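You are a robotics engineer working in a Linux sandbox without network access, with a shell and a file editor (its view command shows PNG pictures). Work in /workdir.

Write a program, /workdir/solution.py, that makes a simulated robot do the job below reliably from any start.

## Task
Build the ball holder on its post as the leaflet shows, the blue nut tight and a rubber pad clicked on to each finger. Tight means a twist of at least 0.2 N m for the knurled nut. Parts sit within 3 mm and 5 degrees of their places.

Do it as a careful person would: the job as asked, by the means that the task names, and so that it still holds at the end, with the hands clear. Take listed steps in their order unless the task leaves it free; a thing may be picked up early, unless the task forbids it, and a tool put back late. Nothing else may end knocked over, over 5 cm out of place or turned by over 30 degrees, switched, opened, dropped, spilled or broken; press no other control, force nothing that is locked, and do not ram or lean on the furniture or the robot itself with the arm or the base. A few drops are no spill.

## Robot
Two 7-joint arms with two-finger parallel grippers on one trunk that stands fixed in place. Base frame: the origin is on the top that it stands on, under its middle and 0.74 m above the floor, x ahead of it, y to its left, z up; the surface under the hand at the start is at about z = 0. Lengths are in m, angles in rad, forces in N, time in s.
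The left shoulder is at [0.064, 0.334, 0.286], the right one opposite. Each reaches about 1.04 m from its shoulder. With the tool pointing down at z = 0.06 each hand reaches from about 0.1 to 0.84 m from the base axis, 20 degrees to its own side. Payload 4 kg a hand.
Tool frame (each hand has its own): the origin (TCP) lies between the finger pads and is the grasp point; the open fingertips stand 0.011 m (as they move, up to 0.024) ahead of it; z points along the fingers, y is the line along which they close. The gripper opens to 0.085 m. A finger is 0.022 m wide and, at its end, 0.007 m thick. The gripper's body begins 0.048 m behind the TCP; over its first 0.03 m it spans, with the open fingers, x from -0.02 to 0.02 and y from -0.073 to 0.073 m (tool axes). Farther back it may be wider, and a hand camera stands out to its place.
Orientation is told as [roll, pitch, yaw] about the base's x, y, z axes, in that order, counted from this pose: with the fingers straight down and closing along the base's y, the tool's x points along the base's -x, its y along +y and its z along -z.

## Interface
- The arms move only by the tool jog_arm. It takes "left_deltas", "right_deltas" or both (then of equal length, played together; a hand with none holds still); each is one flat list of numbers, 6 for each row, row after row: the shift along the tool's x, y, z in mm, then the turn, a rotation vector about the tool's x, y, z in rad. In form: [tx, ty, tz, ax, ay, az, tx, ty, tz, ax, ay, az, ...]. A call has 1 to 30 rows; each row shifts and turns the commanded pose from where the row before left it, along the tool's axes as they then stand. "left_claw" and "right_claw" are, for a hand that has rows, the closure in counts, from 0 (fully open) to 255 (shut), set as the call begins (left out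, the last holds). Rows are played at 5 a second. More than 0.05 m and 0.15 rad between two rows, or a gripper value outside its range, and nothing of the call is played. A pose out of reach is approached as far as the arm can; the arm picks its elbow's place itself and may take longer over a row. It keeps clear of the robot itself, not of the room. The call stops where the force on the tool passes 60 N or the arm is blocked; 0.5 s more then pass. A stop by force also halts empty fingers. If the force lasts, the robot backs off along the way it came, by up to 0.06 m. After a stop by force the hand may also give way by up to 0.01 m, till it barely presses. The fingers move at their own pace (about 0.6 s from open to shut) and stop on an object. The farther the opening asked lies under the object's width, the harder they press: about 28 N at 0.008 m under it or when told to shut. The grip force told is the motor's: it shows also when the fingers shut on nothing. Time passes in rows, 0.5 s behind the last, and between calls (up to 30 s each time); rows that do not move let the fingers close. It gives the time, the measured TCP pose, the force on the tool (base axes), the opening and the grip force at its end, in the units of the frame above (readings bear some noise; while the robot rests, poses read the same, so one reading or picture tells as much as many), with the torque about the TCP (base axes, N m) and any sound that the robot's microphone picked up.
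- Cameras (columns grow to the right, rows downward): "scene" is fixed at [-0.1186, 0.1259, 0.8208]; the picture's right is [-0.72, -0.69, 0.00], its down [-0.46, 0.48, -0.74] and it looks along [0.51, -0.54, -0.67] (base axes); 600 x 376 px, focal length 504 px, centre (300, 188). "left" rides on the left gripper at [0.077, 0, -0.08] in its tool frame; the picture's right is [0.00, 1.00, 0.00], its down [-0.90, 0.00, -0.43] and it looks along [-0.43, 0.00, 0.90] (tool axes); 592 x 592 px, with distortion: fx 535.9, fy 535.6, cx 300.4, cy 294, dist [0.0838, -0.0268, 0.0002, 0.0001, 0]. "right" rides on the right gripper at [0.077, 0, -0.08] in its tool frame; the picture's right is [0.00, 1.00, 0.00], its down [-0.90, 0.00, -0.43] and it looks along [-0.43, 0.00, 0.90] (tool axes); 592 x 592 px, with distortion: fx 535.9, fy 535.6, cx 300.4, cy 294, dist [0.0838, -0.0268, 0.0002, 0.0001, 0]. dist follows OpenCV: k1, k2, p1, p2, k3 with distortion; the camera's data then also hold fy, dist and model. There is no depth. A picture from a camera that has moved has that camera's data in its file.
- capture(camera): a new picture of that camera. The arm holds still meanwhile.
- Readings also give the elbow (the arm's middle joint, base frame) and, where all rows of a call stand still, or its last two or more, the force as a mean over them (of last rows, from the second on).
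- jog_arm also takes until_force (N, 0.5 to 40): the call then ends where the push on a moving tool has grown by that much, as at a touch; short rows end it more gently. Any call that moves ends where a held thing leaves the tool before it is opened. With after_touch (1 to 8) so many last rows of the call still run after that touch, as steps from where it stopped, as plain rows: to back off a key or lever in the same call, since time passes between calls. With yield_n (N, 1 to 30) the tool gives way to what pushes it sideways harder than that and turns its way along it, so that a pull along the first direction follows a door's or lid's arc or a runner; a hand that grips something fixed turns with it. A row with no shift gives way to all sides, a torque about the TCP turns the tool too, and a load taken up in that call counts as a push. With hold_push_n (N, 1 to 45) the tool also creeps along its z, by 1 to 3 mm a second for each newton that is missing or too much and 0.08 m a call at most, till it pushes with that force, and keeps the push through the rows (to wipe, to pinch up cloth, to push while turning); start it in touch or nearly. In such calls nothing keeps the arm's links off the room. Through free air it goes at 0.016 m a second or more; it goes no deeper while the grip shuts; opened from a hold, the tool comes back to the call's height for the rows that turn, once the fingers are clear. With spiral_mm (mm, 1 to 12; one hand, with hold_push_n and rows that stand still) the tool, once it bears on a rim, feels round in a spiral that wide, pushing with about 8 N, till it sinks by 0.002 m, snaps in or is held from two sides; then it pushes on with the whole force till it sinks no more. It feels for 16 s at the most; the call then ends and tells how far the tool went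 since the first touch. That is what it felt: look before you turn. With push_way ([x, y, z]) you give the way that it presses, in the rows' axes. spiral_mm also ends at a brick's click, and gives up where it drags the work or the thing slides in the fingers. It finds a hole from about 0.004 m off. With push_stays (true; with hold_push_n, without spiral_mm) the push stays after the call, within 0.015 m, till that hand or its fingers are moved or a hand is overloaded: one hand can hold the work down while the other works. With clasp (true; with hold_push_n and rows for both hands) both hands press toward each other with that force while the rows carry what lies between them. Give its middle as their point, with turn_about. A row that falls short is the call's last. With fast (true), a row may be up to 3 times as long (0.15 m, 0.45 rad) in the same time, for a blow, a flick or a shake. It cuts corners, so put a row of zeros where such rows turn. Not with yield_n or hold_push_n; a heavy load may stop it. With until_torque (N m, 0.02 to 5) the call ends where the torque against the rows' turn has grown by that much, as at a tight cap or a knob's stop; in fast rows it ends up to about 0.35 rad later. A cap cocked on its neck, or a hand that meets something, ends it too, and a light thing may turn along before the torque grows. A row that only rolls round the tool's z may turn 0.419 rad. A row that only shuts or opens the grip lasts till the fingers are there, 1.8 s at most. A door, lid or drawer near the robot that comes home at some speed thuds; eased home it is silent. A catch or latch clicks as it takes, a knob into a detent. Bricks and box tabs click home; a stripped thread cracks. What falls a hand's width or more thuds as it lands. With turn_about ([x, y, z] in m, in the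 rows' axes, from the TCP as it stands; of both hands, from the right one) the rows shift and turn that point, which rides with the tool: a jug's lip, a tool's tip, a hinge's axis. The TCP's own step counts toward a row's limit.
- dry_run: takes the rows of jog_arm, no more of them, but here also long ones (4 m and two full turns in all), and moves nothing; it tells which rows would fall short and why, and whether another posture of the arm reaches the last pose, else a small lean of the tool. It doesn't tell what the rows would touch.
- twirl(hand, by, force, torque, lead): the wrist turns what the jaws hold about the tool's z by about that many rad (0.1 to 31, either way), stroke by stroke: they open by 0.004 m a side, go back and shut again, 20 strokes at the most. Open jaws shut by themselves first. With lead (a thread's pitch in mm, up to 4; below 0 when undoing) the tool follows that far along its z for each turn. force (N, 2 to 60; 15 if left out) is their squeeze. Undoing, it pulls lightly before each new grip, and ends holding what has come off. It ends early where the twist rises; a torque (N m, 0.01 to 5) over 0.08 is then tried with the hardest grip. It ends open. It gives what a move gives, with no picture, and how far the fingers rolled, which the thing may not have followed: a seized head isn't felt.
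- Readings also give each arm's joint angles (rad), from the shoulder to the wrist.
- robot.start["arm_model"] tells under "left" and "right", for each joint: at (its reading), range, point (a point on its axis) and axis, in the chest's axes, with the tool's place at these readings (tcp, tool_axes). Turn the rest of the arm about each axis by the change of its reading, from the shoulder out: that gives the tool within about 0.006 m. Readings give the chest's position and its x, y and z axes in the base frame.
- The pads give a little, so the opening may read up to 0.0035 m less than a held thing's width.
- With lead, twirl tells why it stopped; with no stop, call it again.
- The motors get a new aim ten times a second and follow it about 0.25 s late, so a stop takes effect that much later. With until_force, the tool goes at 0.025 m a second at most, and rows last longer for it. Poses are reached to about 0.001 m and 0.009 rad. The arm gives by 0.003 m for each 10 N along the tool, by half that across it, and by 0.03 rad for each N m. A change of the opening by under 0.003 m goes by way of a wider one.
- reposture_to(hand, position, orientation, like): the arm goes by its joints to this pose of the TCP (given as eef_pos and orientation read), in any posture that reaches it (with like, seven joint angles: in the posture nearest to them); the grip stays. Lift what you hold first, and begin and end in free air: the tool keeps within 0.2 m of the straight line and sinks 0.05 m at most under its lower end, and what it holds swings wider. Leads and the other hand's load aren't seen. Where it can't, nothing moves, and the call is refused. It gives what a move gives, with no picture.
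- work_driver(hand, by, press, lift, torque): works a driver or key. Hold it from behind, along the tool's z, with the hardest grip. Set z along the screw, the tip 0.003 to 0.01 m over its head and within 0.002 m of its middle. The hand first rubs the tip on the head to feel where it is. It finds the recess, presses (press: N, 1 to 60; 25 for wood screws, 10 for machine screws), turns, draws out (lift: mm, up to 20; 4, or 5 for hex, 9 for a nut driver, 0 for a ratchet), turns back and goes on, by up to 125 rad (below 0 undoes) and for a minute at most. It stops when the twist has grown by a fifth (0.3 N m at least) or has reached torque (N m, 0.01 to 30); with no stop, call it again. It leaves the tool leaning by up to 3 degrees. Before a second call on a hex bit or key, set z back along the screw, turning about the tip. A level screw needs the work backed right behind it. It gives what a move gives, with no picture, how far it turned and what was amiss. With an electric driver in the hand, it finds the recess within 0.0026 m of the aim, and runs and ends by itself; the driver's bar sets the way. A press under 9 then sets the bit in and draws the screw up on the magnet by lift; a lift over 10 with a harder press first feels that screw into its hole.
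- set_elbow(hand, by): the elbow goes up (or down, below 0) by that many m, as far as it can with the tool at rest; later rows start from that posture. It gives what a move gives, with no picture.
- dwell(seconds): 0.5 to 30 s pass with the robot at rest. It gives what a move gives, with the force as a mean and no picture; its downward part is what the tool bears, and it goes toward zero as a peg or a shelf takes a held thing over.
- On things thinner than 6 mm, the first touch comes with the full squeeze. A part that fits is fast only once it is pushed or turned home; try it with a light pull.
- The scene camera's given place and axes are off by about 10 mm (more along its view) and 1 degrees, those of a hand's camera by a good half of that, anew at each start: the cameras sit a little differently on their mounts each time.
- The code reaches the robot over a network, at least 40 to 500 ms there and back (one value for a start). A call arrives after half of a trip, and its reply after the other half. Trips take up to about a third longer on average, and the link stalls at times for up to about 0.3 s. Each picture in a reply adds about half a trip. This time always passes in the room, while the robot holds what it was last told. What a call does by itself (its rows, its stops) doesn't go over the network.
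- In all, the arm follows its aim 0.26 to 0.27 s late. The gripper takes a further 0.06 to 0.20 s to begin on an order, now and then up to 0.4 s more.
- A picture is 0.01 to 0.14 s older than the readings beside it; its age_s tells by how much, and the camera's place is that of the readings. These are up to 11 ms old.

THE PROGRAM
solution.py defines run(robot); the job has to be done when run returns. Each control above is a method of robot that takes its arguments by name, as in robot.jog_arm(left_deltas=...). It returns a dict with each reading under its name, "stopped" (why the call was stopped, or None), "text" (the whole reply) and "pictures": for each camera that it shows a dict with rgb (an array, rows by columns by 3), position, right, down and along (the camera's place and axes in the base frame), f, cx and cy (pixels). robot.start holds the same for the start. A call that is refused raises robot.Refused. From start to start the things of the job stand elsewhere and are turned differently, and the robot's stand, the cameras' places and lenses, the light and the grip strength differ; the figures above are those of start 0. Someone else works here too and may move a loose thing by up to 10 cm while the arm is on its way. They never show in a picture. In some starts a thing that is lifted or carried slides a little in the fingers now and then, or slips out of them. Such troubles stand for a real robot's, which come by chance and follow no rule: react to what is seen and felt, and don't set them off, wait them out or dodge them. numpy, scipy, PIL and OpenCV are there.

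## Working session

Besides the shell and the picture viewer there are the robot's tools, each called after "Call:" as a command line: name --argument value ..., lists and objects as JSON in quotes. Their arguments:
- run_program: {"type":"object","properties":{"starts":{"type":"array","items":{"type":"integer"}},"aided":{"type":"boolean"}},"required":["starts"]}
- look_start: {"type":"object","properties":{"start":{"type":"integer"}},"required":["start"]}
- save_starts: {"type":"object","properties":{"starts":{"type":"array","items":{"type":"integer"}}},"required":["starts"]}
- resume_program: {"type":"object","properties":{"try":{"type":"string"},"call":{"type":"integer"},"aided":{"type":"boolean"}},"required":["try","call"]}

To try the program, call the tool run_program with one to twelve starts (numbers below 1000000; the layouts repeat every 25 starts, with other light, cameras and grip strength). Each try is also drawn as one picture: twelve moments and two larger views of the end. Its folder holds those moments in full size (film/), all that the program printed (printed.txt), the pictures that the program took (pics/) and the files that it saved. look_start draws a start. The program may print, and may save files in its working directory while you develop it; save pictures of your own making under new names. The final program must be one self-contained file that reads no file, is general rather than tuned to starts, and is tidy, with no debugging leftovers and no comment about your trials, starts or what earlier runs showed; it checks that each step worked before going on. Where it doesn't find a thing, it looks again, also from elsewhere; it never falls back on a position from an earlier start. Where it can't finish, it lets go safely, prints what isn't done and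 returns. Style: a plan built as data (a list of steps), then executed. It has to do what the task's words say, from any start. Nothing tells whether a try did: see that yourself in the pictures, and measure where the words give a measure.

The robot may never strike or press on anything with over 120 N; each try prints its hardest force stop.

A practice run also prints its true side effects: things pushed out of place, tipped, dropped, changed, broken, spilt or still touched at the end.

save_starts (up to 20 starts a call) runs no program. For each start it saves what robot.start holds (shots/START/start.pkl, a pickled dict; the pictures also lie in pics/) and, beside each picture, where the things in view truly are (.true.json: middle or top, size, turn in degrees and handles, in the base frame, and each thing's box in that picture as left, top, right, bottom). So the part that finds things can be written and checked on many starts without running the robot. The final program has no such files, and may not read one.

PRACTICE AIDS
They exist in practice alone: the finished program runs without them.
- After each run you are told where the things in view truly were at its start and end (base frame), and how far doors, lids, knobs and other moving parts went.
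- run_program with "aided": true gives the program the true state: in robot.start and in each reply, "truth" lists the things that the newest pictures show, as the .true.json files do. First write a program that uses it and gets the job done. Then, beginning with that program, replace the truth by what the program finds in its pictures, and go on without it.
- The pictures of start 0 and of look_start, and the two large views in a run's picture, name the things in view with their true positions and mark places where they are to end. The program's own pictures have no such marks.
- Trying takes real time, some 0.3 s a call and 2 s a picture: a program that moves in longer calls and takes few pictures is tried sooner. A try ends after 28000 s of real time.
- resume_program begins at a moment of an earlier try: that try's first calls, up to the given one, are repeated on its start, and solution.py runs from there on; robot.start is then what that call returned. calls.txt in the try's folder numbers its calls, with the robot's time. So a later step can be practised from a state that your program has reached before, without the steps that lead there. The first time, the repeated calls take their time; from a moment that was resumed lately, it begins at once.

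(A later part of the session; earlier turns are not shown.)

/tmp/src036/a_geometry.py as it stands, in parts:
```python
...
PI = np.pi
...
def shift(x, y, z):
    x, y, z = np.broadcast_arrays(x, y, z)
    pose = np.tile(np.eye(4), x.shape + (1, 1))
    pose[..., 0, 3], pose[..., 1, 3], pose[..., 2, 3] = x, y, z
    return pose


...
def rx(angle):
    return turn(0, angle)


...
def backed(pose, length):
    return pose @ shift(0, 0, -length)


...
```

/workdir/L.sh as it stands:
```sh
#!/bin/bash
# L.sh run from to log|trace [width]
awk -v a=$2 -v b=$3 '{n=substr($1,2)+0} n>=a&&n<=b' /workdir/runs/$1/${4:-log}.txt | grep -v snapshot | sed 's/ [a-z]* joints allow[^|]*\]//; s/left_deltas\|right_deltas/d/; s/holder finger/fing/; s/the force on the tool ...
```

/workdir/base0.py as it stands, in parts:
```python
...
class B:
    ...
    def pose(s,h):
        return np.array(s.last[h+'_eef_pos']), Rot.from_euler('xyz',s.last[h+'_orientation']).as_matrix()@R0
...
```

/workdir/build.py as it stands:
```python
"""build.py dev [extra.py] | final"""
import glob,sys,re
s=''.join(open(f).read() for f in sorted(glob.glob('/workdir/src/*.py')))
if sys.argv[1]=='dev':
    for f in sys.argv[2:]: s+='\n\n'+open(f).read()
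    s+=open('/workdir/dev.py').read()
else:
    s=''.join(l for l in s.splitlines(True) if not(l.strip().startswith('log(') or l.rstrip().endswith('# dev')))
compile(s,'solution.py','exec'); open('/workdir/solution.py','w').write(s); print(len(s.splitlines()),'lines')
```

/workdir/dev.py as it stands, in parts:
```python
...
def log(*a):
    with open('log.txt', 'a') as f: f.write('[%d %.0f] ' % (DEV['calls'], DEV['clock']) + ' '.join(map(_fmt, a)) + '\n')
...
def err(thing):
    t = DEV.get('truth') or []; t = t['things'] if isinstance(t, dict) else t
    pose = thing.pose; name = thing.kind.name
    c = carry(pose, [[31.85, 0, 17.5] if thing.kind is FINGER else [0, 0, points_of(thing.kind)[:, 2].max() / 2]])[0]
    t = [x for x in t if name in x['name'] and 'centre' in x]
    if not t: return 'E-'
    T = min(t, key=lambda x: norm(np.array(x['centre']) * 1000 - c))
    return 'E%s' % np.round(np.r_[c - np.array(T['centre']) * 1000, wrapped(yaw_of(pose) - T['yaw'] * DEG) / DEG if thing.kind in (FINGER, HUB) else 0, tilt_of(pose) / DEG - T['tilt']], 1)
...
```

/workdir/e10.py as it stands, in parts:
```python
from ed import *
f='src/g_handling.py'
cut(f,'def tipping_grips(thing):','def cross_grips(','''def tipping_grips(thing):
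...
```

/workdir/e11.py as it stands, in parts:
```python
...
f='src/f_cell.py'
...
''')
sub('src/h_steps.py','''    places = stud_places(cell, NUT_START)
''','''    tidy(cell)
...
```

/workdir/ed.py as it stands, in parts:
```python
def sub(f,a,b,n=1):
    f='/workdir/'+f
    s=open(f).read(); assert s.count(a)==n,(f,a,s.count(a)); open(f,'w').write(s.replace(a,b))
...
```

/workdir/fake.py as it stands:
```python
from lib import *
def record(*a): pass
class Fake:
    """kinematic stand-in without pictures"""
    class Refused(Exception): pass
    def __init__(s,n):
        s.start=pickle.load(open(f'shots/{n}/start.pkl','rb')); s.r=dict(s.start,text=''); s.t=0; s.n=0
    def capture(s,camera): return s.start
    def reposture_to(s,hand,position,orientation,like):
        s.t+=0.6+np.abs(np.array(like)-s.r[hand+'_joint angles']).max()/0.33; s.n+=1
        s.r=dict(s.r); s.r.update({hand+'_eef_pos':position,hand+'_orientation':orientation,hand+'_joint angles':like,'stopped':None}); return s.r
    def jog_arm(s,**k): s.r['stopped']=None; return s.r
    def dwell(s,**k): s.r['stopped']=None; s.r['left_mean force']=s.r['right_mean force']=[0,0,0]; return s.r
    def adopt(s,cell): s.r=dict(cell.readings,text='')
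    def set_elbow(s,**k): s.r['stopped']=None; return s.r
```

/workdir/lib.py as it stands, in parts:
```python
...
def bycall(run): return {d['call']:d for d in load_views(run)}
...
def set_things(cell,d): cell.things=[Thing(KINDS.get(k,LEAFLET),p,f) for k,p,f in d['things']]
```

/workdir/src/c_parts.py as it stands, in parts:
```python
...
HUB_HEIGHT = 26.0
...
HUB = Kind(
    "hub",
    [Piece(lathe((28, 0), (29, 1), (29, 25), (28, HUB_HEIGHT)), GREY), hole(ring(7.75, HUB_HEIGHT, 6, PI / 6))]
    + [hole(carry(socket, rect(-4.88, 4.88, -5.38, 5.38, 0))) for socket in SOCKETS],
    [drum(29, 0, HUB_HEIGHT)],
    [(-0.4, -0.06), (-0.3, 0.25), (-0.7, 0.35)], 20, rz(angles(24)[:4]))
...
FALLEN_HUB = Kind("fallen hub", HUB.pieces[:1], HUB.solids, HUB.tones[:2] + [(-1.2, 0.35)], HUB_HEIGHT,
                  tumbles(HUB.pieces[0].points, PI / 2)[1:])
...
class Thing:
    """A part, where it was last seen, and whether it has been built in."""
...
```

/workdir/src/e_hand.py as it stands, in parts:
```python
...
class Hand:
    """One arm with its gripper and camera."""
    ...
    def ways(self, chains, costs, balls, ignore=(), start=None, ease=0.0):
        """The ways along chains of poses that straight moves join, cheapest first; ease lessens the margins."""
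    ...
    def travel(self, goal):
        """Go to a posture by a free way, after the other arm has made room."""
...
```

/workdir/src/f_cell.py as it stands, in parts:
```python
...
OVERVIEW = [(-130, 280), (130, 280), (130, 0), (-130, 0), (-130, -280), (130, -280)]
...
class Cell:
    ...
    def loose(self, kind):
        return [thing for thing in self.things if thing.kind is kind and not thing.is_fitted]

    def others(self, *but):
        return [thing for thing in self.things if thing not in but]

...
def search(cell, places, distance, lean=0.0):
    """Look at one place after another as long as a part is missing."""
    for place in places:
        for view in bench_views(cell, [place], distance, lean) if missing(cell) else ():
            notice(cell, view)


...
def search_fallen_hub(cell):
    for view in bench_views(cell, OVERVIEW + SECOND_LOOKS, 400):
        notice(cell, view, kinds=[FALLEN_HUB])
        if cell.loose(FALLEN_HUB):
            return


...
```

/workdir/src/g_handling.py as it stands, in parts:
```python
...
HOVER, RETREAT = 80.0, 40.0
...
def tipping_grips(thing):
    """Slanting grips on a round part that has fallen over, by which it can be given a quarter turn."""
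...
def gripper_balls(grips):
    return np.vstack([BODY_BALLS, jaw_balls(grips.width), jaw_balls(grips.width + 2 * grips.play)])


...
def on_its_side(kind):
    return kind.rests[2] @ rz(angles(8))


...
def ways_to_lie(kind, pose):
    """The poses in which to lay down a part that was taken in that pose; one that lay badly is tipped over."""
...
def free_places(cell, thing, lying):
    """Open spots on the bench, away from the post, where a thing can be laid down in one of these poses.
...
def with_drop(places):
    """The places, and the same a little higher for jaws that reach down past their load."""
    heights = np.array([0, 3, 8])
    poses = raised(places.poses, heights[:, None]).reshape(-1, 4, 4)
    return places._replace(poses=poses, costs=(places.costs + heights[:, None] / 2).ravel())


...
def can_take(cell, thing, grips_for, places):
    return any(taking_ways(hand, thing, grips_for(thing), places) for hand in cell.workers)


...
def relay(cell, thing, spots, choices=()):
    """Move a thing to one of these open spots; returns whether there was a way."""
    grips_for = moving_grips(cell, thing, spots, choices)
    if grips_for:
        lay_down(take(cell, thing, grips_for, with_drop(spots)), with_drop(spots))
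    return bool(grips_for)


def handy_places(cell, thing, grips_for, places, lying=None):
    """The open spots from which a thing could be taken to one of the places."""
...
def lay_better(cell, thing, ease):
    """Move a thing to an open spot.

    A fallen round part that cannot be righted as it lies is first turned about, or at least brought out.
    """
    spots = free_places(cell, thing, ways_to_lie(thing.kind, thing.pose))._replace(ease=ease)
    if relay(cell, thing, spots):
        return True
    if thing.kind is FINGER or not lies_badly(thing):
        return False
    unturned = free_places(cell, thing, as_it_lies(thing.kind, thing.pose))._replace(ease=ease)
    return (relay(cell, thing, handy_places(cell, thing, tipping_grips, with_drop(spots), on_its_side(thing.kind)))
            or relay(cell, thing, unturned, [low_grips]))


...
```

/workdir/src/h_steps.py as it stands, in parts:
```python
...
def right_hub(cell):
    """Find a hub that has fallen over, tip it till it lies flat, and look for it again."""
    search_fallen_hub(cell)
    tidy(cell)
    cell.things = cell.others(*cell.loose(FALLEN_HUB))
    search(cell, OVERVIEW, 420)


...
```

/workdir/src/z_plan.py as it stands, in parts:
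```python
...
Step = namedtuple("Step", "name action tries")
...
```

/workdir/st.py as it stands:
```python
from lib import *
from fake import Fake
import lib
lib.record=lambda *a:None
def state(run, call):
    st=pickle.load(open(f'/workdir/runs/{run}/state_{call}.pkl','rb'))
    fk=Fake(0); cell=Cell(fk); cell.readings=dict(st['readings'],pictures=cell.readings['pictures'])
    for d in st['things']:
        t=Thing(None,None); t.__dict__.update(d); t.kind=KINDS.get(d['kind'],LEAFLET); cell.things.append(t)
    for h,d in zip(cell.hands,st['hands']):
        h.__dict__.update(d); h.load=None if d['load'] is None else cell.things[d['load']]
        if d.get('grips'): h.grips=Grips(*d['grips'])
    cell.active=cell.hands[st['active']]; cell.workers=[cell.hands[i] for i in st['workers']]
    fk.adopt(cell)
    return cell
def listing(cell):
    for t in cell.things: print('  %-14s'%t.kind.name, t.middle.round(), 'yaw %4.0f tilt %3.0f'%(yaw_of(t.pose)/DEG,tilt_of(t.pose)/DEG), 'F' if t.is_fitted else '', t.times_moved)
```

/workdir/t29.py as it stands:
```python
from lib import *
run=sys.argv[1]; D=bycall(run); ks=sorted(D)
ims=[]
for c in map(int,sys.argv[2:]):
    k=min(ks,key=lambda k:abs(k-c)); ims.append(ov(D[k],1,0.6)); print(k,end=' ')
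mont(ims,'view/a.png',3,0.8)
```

```bash
cd /workdir; ./L.sh 037_start180 60 260 log 200 | grep -v "new \(holder\|rubber\|fing\|clamp\|knur\)" | head -40; echo; ./L.sh 037_start196 65 80 log 200; ./L.sh 037_start196 66 75 trace 230; ./L.sh 037_start185 39 45 log 200 | tail -4
```

```text
[60 111] new hub [82.95 96.77 10. ] 0.94 0.88 0
[60 111] lie knurled nut 0.00 0.13 0.26 0.74 0.76 0.96
[60 111] survey Counter({'fing': 6, 'rubber pad': 6, 'finger stand': 2, 'post': 1, 'leaflet': 1, 'hub': 1, 'knurled nut': 1, 'clamp disc': 1})
[63 133] take fallen hub left [82.6 98.03 13. ] 206.32 [ 1.22 -0.35 0. 0. 0. 0.02] 5.15 27 E-
[67 148] grasp fallen hub 57.90 [-0.3 -0.5 -0.4]
[70 150] hold fallen hub (0.63, 0.55) 0.71 [ 0. 0. 0. -0. 0. 0.] E-
[72 159] carry 53 3.53 [ 1.12 1.14 1.05 2.06 -0.26 1.04 -2. ]
[74 160] hold fallen hub (0.85, 0.52) 0.71 [-0. 0. 0. -0. -0. 0.] E-
[76 166] relay fallen hub [284.84 380.01 29.45] 0.51
[80 172] PUT rim True [288.4 382.53 28.89] E[ -0.6 0.5 -0.1 -179.8 0. ]
[118 263] lie knurled nut 0.00 0.69 0.99 0.74 0.74 1.04
[118 263] lie knurled nut 0.00 0.69 0.99 0.74 0.74 1.04
[127 286] lie knurled nut 0.00 0.47 0.51 0.81 0.53 0.59
[130 291] lie knurled nut 0.00 0.46 0.35 0.63 0.58 0.88
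[130 291] lie knurled nut 0.00 0.36 0.53 0.64 0.54 0.78
[130 291] lie knurled nut 0.00 0.19 0.22 1.60 0.32 0.43
[130 291] lie knurled nut 0.00 0.38 0.53 0.66 0.53 0.70
[130 291] lie knurled nut 0.00 0.47 0.51 0.79 0.61 0.67
[130 291] lie knurled nut 0.00 0.15 0.03 0.82 0.59 0.66
[130 291] lie rubber pad 0.00 0.44 0.44 1.52 0.45 0.45
[130 291] survey Counter({'fing': 6, 'rubber pad': 6, 'finger stand': 2, 'post': 1, 'leaflet': 1, 'knurled nut': 1, 'clamp disc': 1})
[133 302] new fallen hub [288.77 383.36 29. ] 0.99 1.00 0
[136 337] take fallen hub left [288.41 382.53 29. ] 186.68 [ 0. 0.71 -0.53 -0. -0. 0. ] 1.23 42 E-
[140 347] grasp fallen hub 61.80 [ 0.4 0.2 -0.8]
[141 348] SETBACK put the hub on the post Setback('the jaws did not close on the fallen hub')
[146 356] lie knurled nut 0.00 0.23 0.23 1.82 0.28 0.28
[149 365] seat hub 0.08 1.00 [ 0.35 -0.55 7.82]
[217 502] lie knurled nut 0.00 0.54 0.57 3.14 0.73 0.83
[217 502] lie knurled nut 0.00 0.28 0.28 0.66 0.51 0.62
[217 502] lie knurled nut 0.00 0.53 0.57 0.75 0.58 0.67
[217 502] lie knurled nut 0.00 0.60 0.64 0.90 0.68 0.79
[217 502] lie knurled nut 0.00 0.46 0.48 0.78 0.61 0.69
[217 502] lie knurled nut 0.00 0.16 0.26 1.58 0.31 0.39
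[217 502] lie rubber pad 0.00 0.30 0.30 1.53 0.41 0.41
[217 502] lie rubber pad 0.00 0.24 0.24 2.77 0.32 0.54
[217 502] survey Counter({'fing': 6, 'rubber pad': 6, 'finger stand': 2, 'post': 1, 'leaflet': 1, 'knurled nut': 1, 'clamp disc': 1})
[220 511] new fallen hub [295.96 386.04 29. ] 0.86 1.00 0
[223 546] take fallen hub left [295.95 385.09 29. ] 180.41 [ 0. 0.58 -0.83 0.01 0. -0. ] 1.01 158 E-
[226 554] grasp fallen hub 62.00 [ 0.8 -0.3 0. ]
[227 556] SETBACK put the hub on the post Setback('the jaws did not close on the fallen hub')

[66 141] grasp fallen hub 57.70 [-0.3 0.2 0.7]
[69 143] hold fallen hub (0.82, 0.83) 0.70 [ 0. 0. 0. 0. -0. 0.] E-
[70 143] REFUSED reposture_to left [ 1.18 0.92 0.35 1.81 0.49 1.1 -2.56] from None it found no way there; nothing moved
[71 156] SETBACK fell Dropped('the part left the fingers')
[66 141.0] jog_arm {'d': [0.0, 0.0, 0.0, 0.0, 0.0, 0.0, 1], 'left_claw': 255} -> [393.5 185.6 24.6] w57.7 F[0.21, 0.07, 0.13] M[0.03, 0.03, -0.01]
[67 142.0] jog_arm {'d': [-1.81, -0.01, -2.4, 0.0, 0.0, -0.0, 2], 'until_force': 20} -> [394.4 185.1 27.6] w57.7 F[0.4, -1.1, 0.3] M[0.0, 0.01, -0.01]
[68 143.2] jog_arm {'d': [-0.0, -0.0, -35.0, -0.0, -0.0, 0.0, 3]} -> [388.4 164.7 55.9] w57.7 F[0.7, -0.3, -0.7] M[-0.01, -0.01, 0.0]
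[69 143.2] capture {'camera': 'left'}
[70 150.0] reposture_to {'position': [0.39, 0.18, 0.062], 'orientation': [-0.788, -0.009, 2.889]} -> [390.2 179.6 62.2] w57.7 F[0.3, -0.4, -0.2] M[-0.02, 0.04, -0.02] dq0.02 
[71 155.8] reposture_to {'position': [0.392, 0.189, 0.078], 'orientation': [0.001, 0.925, -1.83]} -> [391.9 189.4 77.4] w0.0 F[0.7, 0.9, -0.7] M[0.0, -0.02, 0.0] dq0.02 stopped (left hand): the held thing left the tool; the comman
[72 157.0] jog_arm {'d': [0.0, 0.0, 0.0, 0.0, 0.0, 0.0, 1], 'left_claw': 243} -> [391.9 189.3 77.4] w3.8 F[-0.11, 0.05, 0.02] M[-0.02, 0.01, 0.0]
[73 159.4] jog_arm {'d': [-0.0, -0.0, -40.0, 0.0, 0.0, -0.0, 3], 'until_force': 5.0, 'left_claw': 244} -> [383.6 158.3 101.9] w3.8 F[-0.3, -0.2, 0.3] M[-0.03, -0.02, 0.02]
[74 175.6] reposture_to {'position': [0.36, 0.439, 0.4], 'orientation': [-0.0, -0.0, 0.785]} -> [360.1 439.6 400.4] w3.8 F[0.3, 0.3, 0.6] M[0.02, -0.03, -0.01] dq0.12 
[42 87] new hub [ 447.31 -563.98 10. ] 0.91 1.00 0
[42 87] lie knurled nut 0.00 0.13 0.33 0.66 0.66 0.96
[42 87] take fallen hub right [ 431.69 -524.78 13. ] inf [0. 0. 0. 0. 0. 0.] 3.66 22 E-
[42 87] SETBACK fell Setback('the fallen hub is not where it was')
```

```bash
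cd /workdir && grep -c "new knurled" runs/035_*/log.txt runs/037_*/log.txt | tr '\n' ' '; grep -h "SETBACK\|take fallen\|grasp fallen" runs/037_start180/log.txt | cut -c1-110 | tail -12; cat > t67.py <<'EOF'
from st import *
run='037_start180'; D=bycall(run); sn=sorted(int(f.split('_')[-1][:-4]) for f in glob.glob(f'runs/{run}/state_*.pkl')); print(sn)
cell=state(run,80); set_things(cell,D[136]); t=cell.loose(FALLEN_HUB)[0]; print(t.pose.round(2))
for flip in (0,1):
    if flip: t.pose=t.pose@shift(0,0,26)@rx(PI)
    g=tipping_grips(t); tools=t.pose@g.tools
    for e in (0,3):
        sp=free_places(cell,t,ways_to_lie(t.kind,t.pose))._replace(ease=e)
        print(flip,e,'reach',[sorted({int(w.number) for w in h.ways([backed(tools,HOVER),tools],g.costs,gripper_balls(g),[t],ease=e)}) for h in cell.workers],'direct',can_take(cell,t,tipping_grips,with_drop(sp)))
        hp=handy_places(cell,t,tipping_grips,with_drop(sp),on_its_side(t.kind)); print('   handy',np.isfinite(hp.costs).sum(),can_take(cell,t,tipping_grips,with_drop(hp)))
EOF
python t67.py
```

```text
runs/035_start160/log.txt:1 runs/035_start162/log.txt:1 runs/035_start164/log.txt:1 runs/035_start166/log.txt:1 runs/035_start168/log.txt:1 runs/035_start171/log.txt:1 runs/035_start172/log.txt:1 runs/035_start178/log.txt:1 runs/037_start180/log.txt:1 runs/037_start185/log.txt:1 runs/037_start196/log.txt:1 [537 1335] take fallen hub left [284.01 377.2   29.  ] 187.97 [ 0.    0.19  0.33  0.01  0.   -0.  ] 0.07 42 E-
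[541 1344] grasp fallen hub 62.40 [ 0.1  0.8 -0.7]
[542 1346] SETBACK put the hub on the post Setback('the jaws did not close on the fallen hub')
[624 1542] take fallen hub left [284.37 380.87  29.  ] 187.27 [ 0.   -0.28 -0.04  0.    0.   -0.  ] 0.04 42 E-
[628 1552] grasp fallen hub 62.40 [ 0.4 -1.2  1.1]
[629 1553] SETBACK put the hub on the post Setback('the jaws did not close on the fallen hub')
[710 1747] take fallen hub left [284.14 382.46  29.  ] 187.63 [ 0.    0.53  0.65  0.    0.   -0.  ] 0.06 42 E-
[714 1756] grasp fallen hub 62.10 [0.8 0.4 0.8]
[715 1758] SETBACK put the hub on the post Setback('the jaws did not close on the fallen hub')
[796 1955] take fallen hub left [284.03 381.85  29.  ] 187.69 [ 0.   -0.02  0.31  0.    0.   -0.  ] 0.05 42 E-
[799 1963] grasp fallen hub 62.40 [-0.7 -0.4  0. ]
[800 1965] SETBACK put the hub on the post Setback('the jaws did not close on the fallen hub')
[2, 40, 60, 81, 803]Traceback (most recent call last):
  File "/workdir/t67.py", line 3, in <module>
    cell=state(run,80); set_things(cell,D[136]); t=cell.loose(FALLEN_HUB)[0]; print(t.pose.round(2))
  File "/workdir/st.py", line 6, in state
    st=pickle.load(open(f'/workdir/runs/{run}/state_{call}.pkl','rb'))
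                   ~~~~^^^^^^^^^^^^^^^^^^^^^^^^^^^^^^^^^^^^^^^^^^^^^^
FileNotFoundError: [Errno 2] No such file or directory: '/workdir/runs/037_start180/state_80.pkl'
```

```bash
cd /workdir && sed -i 's/state(run,80)/state(run,81)/' t67.py && time python t67.py; python t29.py 037_start180 80 136 537
```

```text
[2, 40, 60, 81, 803]
[[ -0.    -0.86  -0.51 295.39]
 [  0.    -0.51   0.86 372.17]
 [ -1.     0.     0.    29.  ]
 [  0.     0.     0.     1.  ]]
0 0 reach [[], []] direct False
   handy 96 False
0 3 reach [[], [4, 40]] direct False
   handy 96 True
1 0 reach [[12, 20, 24, 32], [12, 20, 24, 32]] direct True
   handy 96 True
1 3 reach [[12, 20, 24, 32], [4, 12, 20, 24, 32, 40]] direct True
   handy 96 True
80 136 537 
real	2m52.699s
user	2m48.209s
sys	0m4.302s
```

View /workdir/view/a.png

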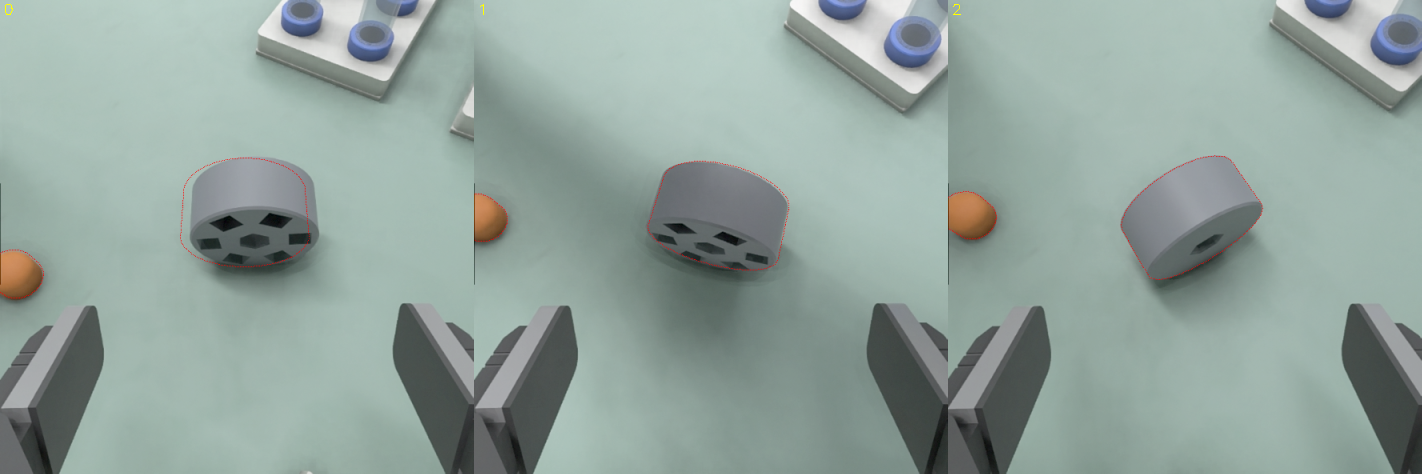

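```bash
cd /workdir && cat > e1.py <<'EOF'
from ed import *
sub('src/h_steps.py', '''    """Find a hub that has fallen over, tip it till it lies flat, and look for it again."""
    search_fallen_hub(cell)
''', '''    """Find a hub that has fallen over, tip it to whichever side it can be, and look for it again."""
    search_fallen_hub(cell)
    for hub in cell.loose(FALLEN_HUB):
        flat = with_drop(free_places(cell, hub, np.eye(4)[None]))
        if abs(hub.pose[2, 2]) < 0.5 and not can_take(cell, hub, tipping_grips, flat):
            hub.pose = hub.pose @ shift(0, 0, HUB_HEIGHT) @ rx(PI)
''')
sub('src/g_handling.py', "or relay(cell, thing, unturned, [low_grips]))", "or (thing.kind is not FALLEN_HUB and relay(cell, thing, unturned, [low_grips])))")
EOF
python e1.py; rm e1.py; cat > x8.py <<'EOF'
def fell(mode, cell):
    cell.things = cell.others(*cell.loose(FALLEN_HUB))
    if not cell.loose(HUB): search(cell, OVERVIEW, 420)
    if not cell.loose(HUB): return
    hub = cell.loose(HUB)[0]; hub.kind = FALLEN_HUB
    def put(lying):
        return any(relay(cell, hub, free_places(cell, hub, lying)._replace(ease=ease), [tipping_grips]) for ease in (0, 3))
    log('PUT rim', put(on_its_side(FALLEN_HUB)), hub.middle, err(Thing(HUB, hub.pose)))
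    if mode == 'head': log('PUT head', put(FALLEN_HUB.rests[:1]), hub.middle, err(Thing(HUB, hub.pose)))
    cell.things = cell.others(hub)
    cell.active.travel(cell.active.rest)
import os, time
_n = int(os.getcwd().split('start')[-1]); _t0 = time.time(); _look = Hand.look
def look(self):
    if time.time() - _t0 > 900: raise RuntimeError('practice time is up')
    return _look(self)
Hand.look = look
SECOND_LOOKS = SECOND_LOOKS[:1]
PLAN = PLAN[:3] + [Step('fell', partial(fell, 'head' if _n % 2 else 'rim'), 3), PLAN[4]._replace(tries=3)]
EOF
python build.py dev x8.py
```

```text
2227 lines
```

Call:
run_program --starts '[189,230]' --aided true

```text
start 189: the program ran to its end; ended at 771 s after 369 calls; force stops 0; side effects: none; picture: runs/038_start189/film.png
truly, at the start (base frame, m): holder hub middle [0.398, -0.369, 0.013], turned -124.0 degrees; holder finger middle [0.461, -0.259, 0.009], turned 100.0 degrees; holder finger middle [0.302, -0.135, 0.01], turned 36.0 degrees; holder finger middle [0.153, -0.457, 0.01], turned 9.0 degrees; holder finger middle [0.218, -0.353, 0.009], turned -143.0 degrees; holder finger middle [0.455, -0.676, 0.009], turned 110.0 degrees; holder finger middle [0.398, -0.559, 0.009], turned 60.0 degrees; clamp disc middle [0.461, -0.828, 0.004], turned 104.0 degrees; knurled nut middle [0.305, -0.68, 0.008], turned 136.0 degrees; rubber pad middle [0.472, -0.429, 0.009], turned -147.0 degrees; rubber pad middle [0.214, -0.249, 0.009], turned 41.0 degrees; rubber pad middle [0.254, -0.566, 0.009], turned -78.0 degrees; rubber pad middle [0.095, -0.568, 0.009], turned -161.0 degrees; rubber pad middle [0.332, -0.571, 0.009], turned -63.0 degrees; rubber pad middle [0.266, -0.87, 0.009], turned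 -80.0 degrees; parts bin middle [0.642, 0.015, 0.063], turned -92.0 degrees
truly, at the end (base frame, m): holder hub middle [0.315, -0.48, 0.047], turned -90.0 degrees; holder finger middle [0.461, -0.259, 0.009], turned 100.0 degrees; holder finger middle [0.302, -0.135, 0.01], turned 36.0 degrees; holder finger middle [0.153, -0.457, 0.01], turned 9.0 degrees; holder finger middle [0.218, -0.353, 0.009], turned -143.0 degrees; holder finger middle [0.455, -0.676, 0.009], turned 110.0 degrees; holder finger middle [0.462, -0.54, 0.009], turned -34.0 degrees; knurled nut middle [0.305, -0.68, 0.008], turned 136.0 degrees; rubber pad middle [0.472, -0.429, 0.009], turned -147.0 degrees; rubber pad middle [0.214, -0.249, 0.009], turned 41.0 degrees; rubber pad middle [0.224, -0.659, 0.009], turned -87.0 degrees; rubber pad middle [0.255, -0.75, 0.009], turned -89.0 degrees; rubber pad middle [0.266, -0.87, 0.009], turned -80.0 degrees; finger stand middle [0.389, -0.71, 0.011], turned -92.0 degrees; finger stand middle [0.36, -0.225, 0.011], turned -83.0 degrees; leaflet middle [0.644, -0.486, 0.133], turned -85.0 degrees
~~~~~^^^^^^
  File "solution.py", line 2041, in build_in
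    mount(cell)
    ~~~~~^^^^^^
  File "solution.py", line 1832, in mount_hub
    seen = leave_in(hand, place)
  File "solution.py", line 1799, in leave_in
    return confirm(hand, release(hand))
  File "solution.py", line 1346, in confirm
    cell, view = hand.cell, hand.look()
                            ~~~~~~~~~^^
  File "solution.py", line 2151, in look
    if time.time() - _t0 > 900: raise RuntimeError('practice time is up')
                                ^^^^^^^^^^^^^^^^^^^^^^^^^^^^^^^^^^^^^^^^^
RuntimeError: practice time is up

t 771.0 cpu 215 calls 369

start 230: the program ran to its end; ended at 816 s after 343 calls; force stops 0; side effects: holder hub is still touched; picture: runs/038_start230/film.png
truly, at the start (base frame, m): holder hub middle [0.083, 0.098, 0.013], turned -97.0 degrees; holder finger middle [0.451, 0.044, 0.009], turned 64.0 degrees; holder finger middle [0.254, 0.041, 0.012], turned 168.0 degrees; holder finger middle [0.185, 0.133, 0.01], turned 113.0 degrees; holder finger middle [0.341, -0.345, 0.009], turned 139.0 degrees; holder finger middle [0.22, -0.031, 0.009], turned 165.0 degrees; holder finger middle [0.516, -0.337, 0.009], turned -157.0 degrees; clamp disc middle [0.113, -0.032, 0.004], turned -64.0 degrees; knurled nut middle [0.421, 0.073, 0.008], turned 73.0 degrees; rubber pad middle [0.252, 0.226, 0.009], turned 23.0 degrees; rubber pad middle [0.199, 0.308, 0.009], turned -68.0 degrees; rubber pad middle [0.277, 0.13, 0.009], turned -156.0 degrees; rubber pad middle [0.466, -0.082, 0.009], turned 68.0 degrees; rubber pad middle [0.379, -0.076, 0.009], turned -78.0 degrees; rubber pad middle [0.212, -0.111, 0.009], turned 29.0 degrees; finger stand middle [0.39, -0.195, 0.011], turned -90.0 degrees
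truly, at the end (base frame, m): holder hub middle [0.315, 0.02, 0.122], turned 30.0 degrees; holder finger middle [0.451, 0.044, 0.009], turned 64.0 degrees; holder finger middle [0.288, 0.379, 0.009], turned -146.0 degrees; holder finger middle [0.185, 0.133, 0.01], turned 113.0 degrees; holder finger middle [0.341, -0.345, 0.009], turned 139.0 degrees; holder finger middle [0.287, -0.163, 0.009], turned 169.0 degrees; holder finger middle [0.516, -0.337, 0.009], turned -157.0 degrees; clamp disc middle [0.113, -0.032, 0.004], turned -64.0 degrees; rubber pad middle [0.252, 0.226, 0.009], turned 23.0 degrees; rubber pad middle [0.199, 0.308, 0.009], turned -68.0 degrees; rubber pad middle [0.405, 0.379, 0.009], turned -68.0 degrees; rubber pad middle [0.466, -0.082, 0.009], turned 68.0 degrees; rubber pad middle [0.496, -0.011, 0.009], turned -76.0 degrees; rubber pad middle [0.212, -0.111, 0.009], turned 29.0 degrees; finger stand middle [0.39, -0.195, 0.011], turned -90.0 degrees; finger stand middle [0.39, 0.235, 0.011], turned -90.0 degrees
8, in run
    trouble = carry_out(cell, step)
  File "solution.py", line 2114, in carry_out
    step.action(cell)
    ~~~~~~~~~~~^^^^^^
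  File "solution.py", line 2041, in build_in
    mount(cell)
    ~~~~~^^^^^^
  File "solution.py", line 1829, in mount_hub
    look_at_load(hand)
    ~~~~~~~~~~~~^^^^^^
  File "solution.py", line 1583, in look_at_load
    view = hand.look()
  File "solution.py", line 2151, in look
    if time.time() - _t0 > 900: raise RuntimeError('practice time is up')
                                ^^^^^^^^^^^^^^^^^^^^^^^^^^^^^^^^^^^^^^^^^
RuntimeError: practice time is up

t 816.0 cpu 190 calls 341
```

```bash
cd /workdir; for r in 038_start189 038_start230; do echo $r; grep -E "PUT|SETBACK|CRASH|(new|take|grasp|relay|hold) (fallen )?hub" runs/$r/log.txt | cut -c1-130; done
```

```text
038_start189
[39 61] new hub [ 398.24 -369.53   10.  ] 0.98 1.00 0
[42 94] take fallen hub right [ 398.65 -368.82   13.  ] 203.50 [ 0.08 -0.35  0.    0.    0.   -0.05] 4.95 37 E-
[46 104] grasp fallen hub 58.00 [-0.2 -0.5 -0.3]
[49 106] hold fallen hub (0.94, 0.94) 0.72 [ 0.  0. -0.  0.  0.  0.] E-
[53 115] hold fallen hub (0.86, 0.88) 0.72 [ 0.  0. -0. -0. -0. -0.] E-
[55 120] relay fallen hub [ 434.83 -360.4    29.12] 0.09
[59 126] PUT rim True [ 436.34 -361.29   28.89] E[ 0.3 -0.3 -0.1 -0.4  0. ]
[59 126] PUT head False [ 436.34 -361.29   28.89] E[ 0.3 -0.3 -0.1 -0.4  0. ]
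[91 204] new fallen hub [ 436.11 -361.33   29.  ] 1.00 1.00 0
[94 218] take fallen hub right [ 435.93 -360.83   29.  ] 204.63 [ 0.    0.31  0.44  0.    0.   -0.  ] 6.58 12 E-
[97 228] grasp fallen hub 57.60 [-0.5 -0.3  0.8]
[100 230] hold fallen hub (0.82, 0.81) 0.62 [ 0.  0.  0. -0. -0. -0.] E-
[104 239] hold fallen hub (0.81, 0.82) 0.62 [-0. -0. -0. -0. -0.  0.] E-
[106 244] relay fallen hub [ 435.13 -360.38   13.2 ] 0.20
[121 272] SETBACK put the hub on the post Dropped('the part left the fingers')
[247 522] SETBACK put the hub on the post Setback('no hub is to be found')
[300 627] new fallen hub [ 435.03 -360.65   13.  ] 0.98 1.00 0
[303 638] take fallen hub right [ 435.18 -359.67   13.  ] 201.70 [-0.12  0.99  0.   -0.   -0.   -0.  ] 4.05 26 E-
[307 648] grasp fallen hub 57.50 [ 0.  -0.7 -0.4]
[310 651] hold fallen hub (0.84, 0.85) 0.69 [ 0.  0.  0.  0. -0.  0.] E-
[314 660] hold fallen hub (0.98, 0.98) 0.69 [ 0.  0.  0.  0.  0. -0.] E-
[316 665] relay fallen hub [ 435.47 -360.65   29.98] 1.03
[324 684] take fallen hub right [ 437.72 -359.27   29.  ] 223.49 [ 0.   -0.11  0.2  -0.    0.    0.  ] 6.05 12 E-
[328 694] grasp fallen hub 58.00 [-0.1 -0.2 -0.8]
[331 697] hold fallen hub (0.66, 0.70) 0.63 [ 0. -0.  0.  0. -0.  0.] E-
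[335 705] hold fallen hub (0.86, 0.86) 0.62 [-0. -0. -0. -0.  0.  0.] E-
[337 710] relay fallen hub [ 435.15 -359.91   13.39] 0.39
[347 728] new hub [ 435.01 -360.62   10.  ] 0.98 1.00 0
[350 736] take hub right [ 434.87 -359.84   10.  ] 207.85 [ 0.47  0.64  0.    0.    0.   -0.  ] 2.51 16 E[ -0.1   0.2   0.  120.4 
[354 744] grasp hub 58.00 [-0.2  0.3  2.4]
[357 747] hold hub (1.00, 0.99) 0.89 [ 0. -0.  0.  0. -0. -0.] E[ -0.5   0.2  -0.3 120.4   0.1]
[361 752] hold hub (0.85, 0.85) 0.89 [-0.  0.  0.  0. -0. -0.] E[  0.    0.8   0.3 120.    0.1]
038_start230
[62 118] new hub [81.33 97.31 10.  ] 0.96 0.90 0
[65 142] take fallen hub left [82.65 97.57 13.  ] 201.86 [-0.11 -0.82  0.    0.    0.    0.03] 7.25 27 E-
[69 156] grasp fallen hub 57.90 [-0.6 -0.2 -0.5]
[71 158] SETBACK fell Dropped('the part left the fingers')
[77 174] new hub [94.8  81.92 10.  ] 1.00 1.00 0
[80 188] take fallen hub left [94.67 82.41 13.  ] 207.59 [ 0.08  0.51  0.    0.    0.   -0.03] 5.45 23 E-
[84 202] grasp fallen hub 57.60 [-0.1  0.1  0.5]
[87 205] hold fallen hub (0.93, 1.00) 0.53 [ 0. -0.  0.  0. -0. -0.] E-
[91 215] hold fallen hub (0.70, 0.81) 0.54 [ 0.  0.  0. -0.  0. -0.] E-
[93 221] relay fallen hub [ 225.26 -219.97   28.84] -0.17
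[97 228] PUT rim True [ 222.72 -219.67   29.  ] E[ -0.3  -0.7   0.  -90.2   0. ]
[136 314] new fallen hub [ 223.06 -219.34   29.  ] 0.97 1.00 0
[139 328] take fallen hub left [ 222.8  -219.82   29.  ] 208.14 [ 0.    0.05 -0.53 -0.01  0.    0.  ] 3.71 20 E-
[143 342] grasp fallen hub 57.90 [ 0.5 -0.1  0.6]
[146 344] hold fallen hub (0.78, 0.84) 0.55 [-0.  0.  0. -0. -0.  0.] E-
[151 358] hold fallen hub (0.88, 0.92) 0.54 [ 0.  0.  0. -0. -0. -0.] E-
[153 365] relay fallen hub [ 224.51 -220.98   12.64] -0.36
[223 547] SETBACK put the hub on the post Setback('the jaws did not close on the rubber pad')
[329 792] new hub [ 224.95 -220.72   10.  ] 0.95 1.00 0
[332 798] take hub left [ 224.61 -220.3    10.  ] 208.82 [-0.25  0.48  0.    0.    0.   -0.  ] 1.69 0 E[-0.4  0.7  0.  -0.7  0. ]
[336 808] grasp hub 57.80 [-0.2 -0.7  0. ]
[339 811] hold hub (0.94, 0.96) 0.85 [-0.  0.  0. -0. -0.  0.] E[ 0.1 -0.5  0.4 -0.7  0. ]
```

```bash
cd /workdir && python build.py final && python chk.py; wc solution.py; cp solution.py /tmp/final039.py; rm -rf /tmp/src039; cp -r src /tmp/src039; diff /tmp/final036.py solution.py
```

```text
2095 lines
long []
left []
unused top [] twice []
unused methods []
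unused attrs set()
plate_from unused [] undefined ['hand', 'cell']
misses unused [] undefined ['sights', 'plate_from', 'tools', 'views']
merit unused [] undefined ['kind', 'view']
is_plain unused [] undefined ['kind']
untidy unused [] undefined ['cell']
comments:
# The first joint is kept from swinging the arm behind the robot.
# A piece is a convex body, the rim of a face or the rim of a hole. Its cue is the
# mix of red, green and blue that rises outward across its edge.
# A solid is a box or an upright drum in its own frame, to be kept clear of.
# Tones are the ranges of green, blue and brightness, counted from the mat's.
# On its head or on its rim, the hub is known by its bare outline.
# A holder finger's origin is where its tenon meets its heel, with x toward its knob.
# Until the disc clamps it, a finger leans outward in its socket.
# Cross-sections of a finger: frames with z along its tenon, spindle, knob and peg, and the radii there.
# The leaflet leans back from its foot, which lies along its y axis.
# The workplace around the post: back wall, side wall, bins and the next station.
# Support is the share of the outline in view that lies on an edge; seen is the share in view.
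# By how much the margins are lessened, one after the other, where no way keeps them.
# A way to one of several goals: its number, and the posture from which the tool goes straight to it.
# How far a part that is built in may be shifted and turned from where it was last known.
# How far a part may shift and turn between the jaws, along the tool's axes.
# Tool poses in a part's frame and their costs, the part's width there, the play beside each open jaw,
# and how much narrower the part may get if it turns between the jaws.
# Poses that a part may be put in, their costs, from how high it is lowered, and the ease allowed on the way.
# For each round part: its width, the height where the jaws meet it, and the height of their tips.
# The twist that the nut is tightened with, and the least that it must bear, in N m.
# How far round the post a finger's peg swings within the play of its socket.
 2095 12063 97404 solution.py
302a303,305
> # On its head or on its rim, the hub is known by its bare outline.
> FALLEN_HUB = Kind("fallen hub", HUB.pieces[:1], HUB.solids, HUB.tones[:2] + [(-1.2, 0.35)], HUB_HEIGHT,
>                   tumbles(HUB.pieces[0].points, PI / 2)[1:])
667c670
< KINDS = {kind.name: kind for kind in (POST, HUB, STAND, FINGER, DISC, NUT, PAD)}
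---
> KINDS = {kind.name: kind for kind in (POST, HUB, FALLEN_HUB, STAND, FINGER, DISC, NUT, PAD)}
859a863,873
>     def draw_back(self, distance, opening):
>         """Go back along the tool, or straight up if that has more room; if one way is blocked, go the other."""
>         steps = np.linspace(0, distance, 7)
>         back, up = backed(self.tool, steps), raised(self.tool, steps)
>         back_room, up_room = (np.minimum(self.tool_room(way, self.balls(opening), []), 3).sum() for way in (back, up))
>         first, second = (up, back) if up_room > back_room + 3 else (back, up)
>         try:
>             self.glide(first[-1], opening, until_force=GUARD)
>         except Blocked:
>             self.glide(second[-1], until_force=GUARD)
> 
1160a1175,1176
>     if kind is FALLEN_HUB:
>         skyline[skyline > 0] = 999
1172,1174c1188,1190
< def notice(cell, view, span=300):
<     """Bring what is known about the loose parts up to date with a view."""
<     for kind in (KINDS[name] for name in WANTED):
---
> def notice(cell, view, span=300, kinds=()):
>     """Bring what is known about the loose parts, or those of some kinds, up to date with a view."""
>     for kind in kinds or [KINDS[name] for name in WANTED] + [FALLEN_HUB] * bool(cell.loose(FALLEN_HUB)):
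1229a1246,1252
> def search_fallen_hub(cell):
>     for view in bench_views(cell, OVERVIEW + SECOND_LOOKS, 400):
>         notice(cell, view, kinds=[FALLEN_HUB])
>         if cell.loose(FALLEN_HUB):
>             return
> 
> 
1337c1360,1361
< ROUND = {HUB.name: (58, 18, 9), DISC.name: (45, 7, 1.8), NUT.name: (27, 12, 3), PAD.name: (21, 11, 2)}
---
> ROUND = {HUB.name: (58, 18, 9), FALLEN_HUB.name: (58, 18, 9), DISC.name: (45, 7, 1.8), NUT.name: (27, 12, 3),
>          PAD.name: (21, 11, 2)}
1354c1378
<     tips = shift(np.sign(lean) * (11 * np.cos(lean) + 2 - width / 2), 0, 11 * np.abs(np.sin(lean)) + 2)
---
>     tips = shift(np.sign(lean) * (11 * np.cos(lean) + 2 - min(width / 2, 14)), 0, 11 * np.abs(np.sin(lean)) + 2)
1598c1622
<     column = np.array([[0, 0, 0, 50 if thing.kind is FINGER else 25], [0, 0, 170, 80]], float)
---
>     column = np.array([[0, 0, 0, 25 if thing.kind in (DISC, NUT, PAD) else 50], [0, 0, 170, 80]], float)
1635c1659
<     hand.glide(backed(hand.tool, HOVER - RETREAT), FULL_OPENING, until_force=GUARD)
---
>     hand.draw_back(HOVER - RETREAT, FULL_OPENING)
1686c1710
<             or relay(cell, thing, unturned, [low_grips]))
---
>             or (thing.kind is not FALLEN_HUB and relay(cell, thing, unturned, [low_grips])))
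1754,1755c1778,1779
<         return [thing for kind in (FINGER, DISC, NUT, PAD) for thing in cell.loose(kind) if thing.times_moved < 4
<                 if norm((thing.middle - at(cell.post.pose))[:2]) < 140 or lies_badly(thing)]
---
>         return [thing for kind in (FALLEN_HUB, FINGER, DISC, NUT, PAD) for thing in cell.loose(kind)
>                 if norm((thing.middle - at(cell.post.pose))[:2]) < 140 or lies_badly(thing) if thing.times_moved < 4]
1761a1786,1797
> def right_hub(cell):
>     """Find a hub that has fallen over, tip it to whichever side it can be, and look for it again."""
>     search_fallen_hub(cell)
>     for hub in cell.loose(FALLEN_HUB):
>         flat = with_drop(free_places(cell, hub, np.eye(4)[None]))
>         if abs(hub.pose[2, 2]) < 0.5 and not can_take(cell, hub, tipping_grips, flat):
>             hub.pose = hub.pose @ shift(0, 0, HUB_HEIGHT) @ rx(PI)
>     tidy(cell)
>     cell.things = cell.others(*cell.loose(FALLEN_HUB))
>     search(cell, OVERVIEW, 420)
> 
> 
1958a1995,1996
>     if kind is HUB and not cell.loose(HUB):
>         right_hub(cell)
2013c2051
<         hand.glide(backed(hand.tool, RETREAT), until_force=GUARD)
---
>         hand.draw_back(RETREAT, hand.opening)
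```

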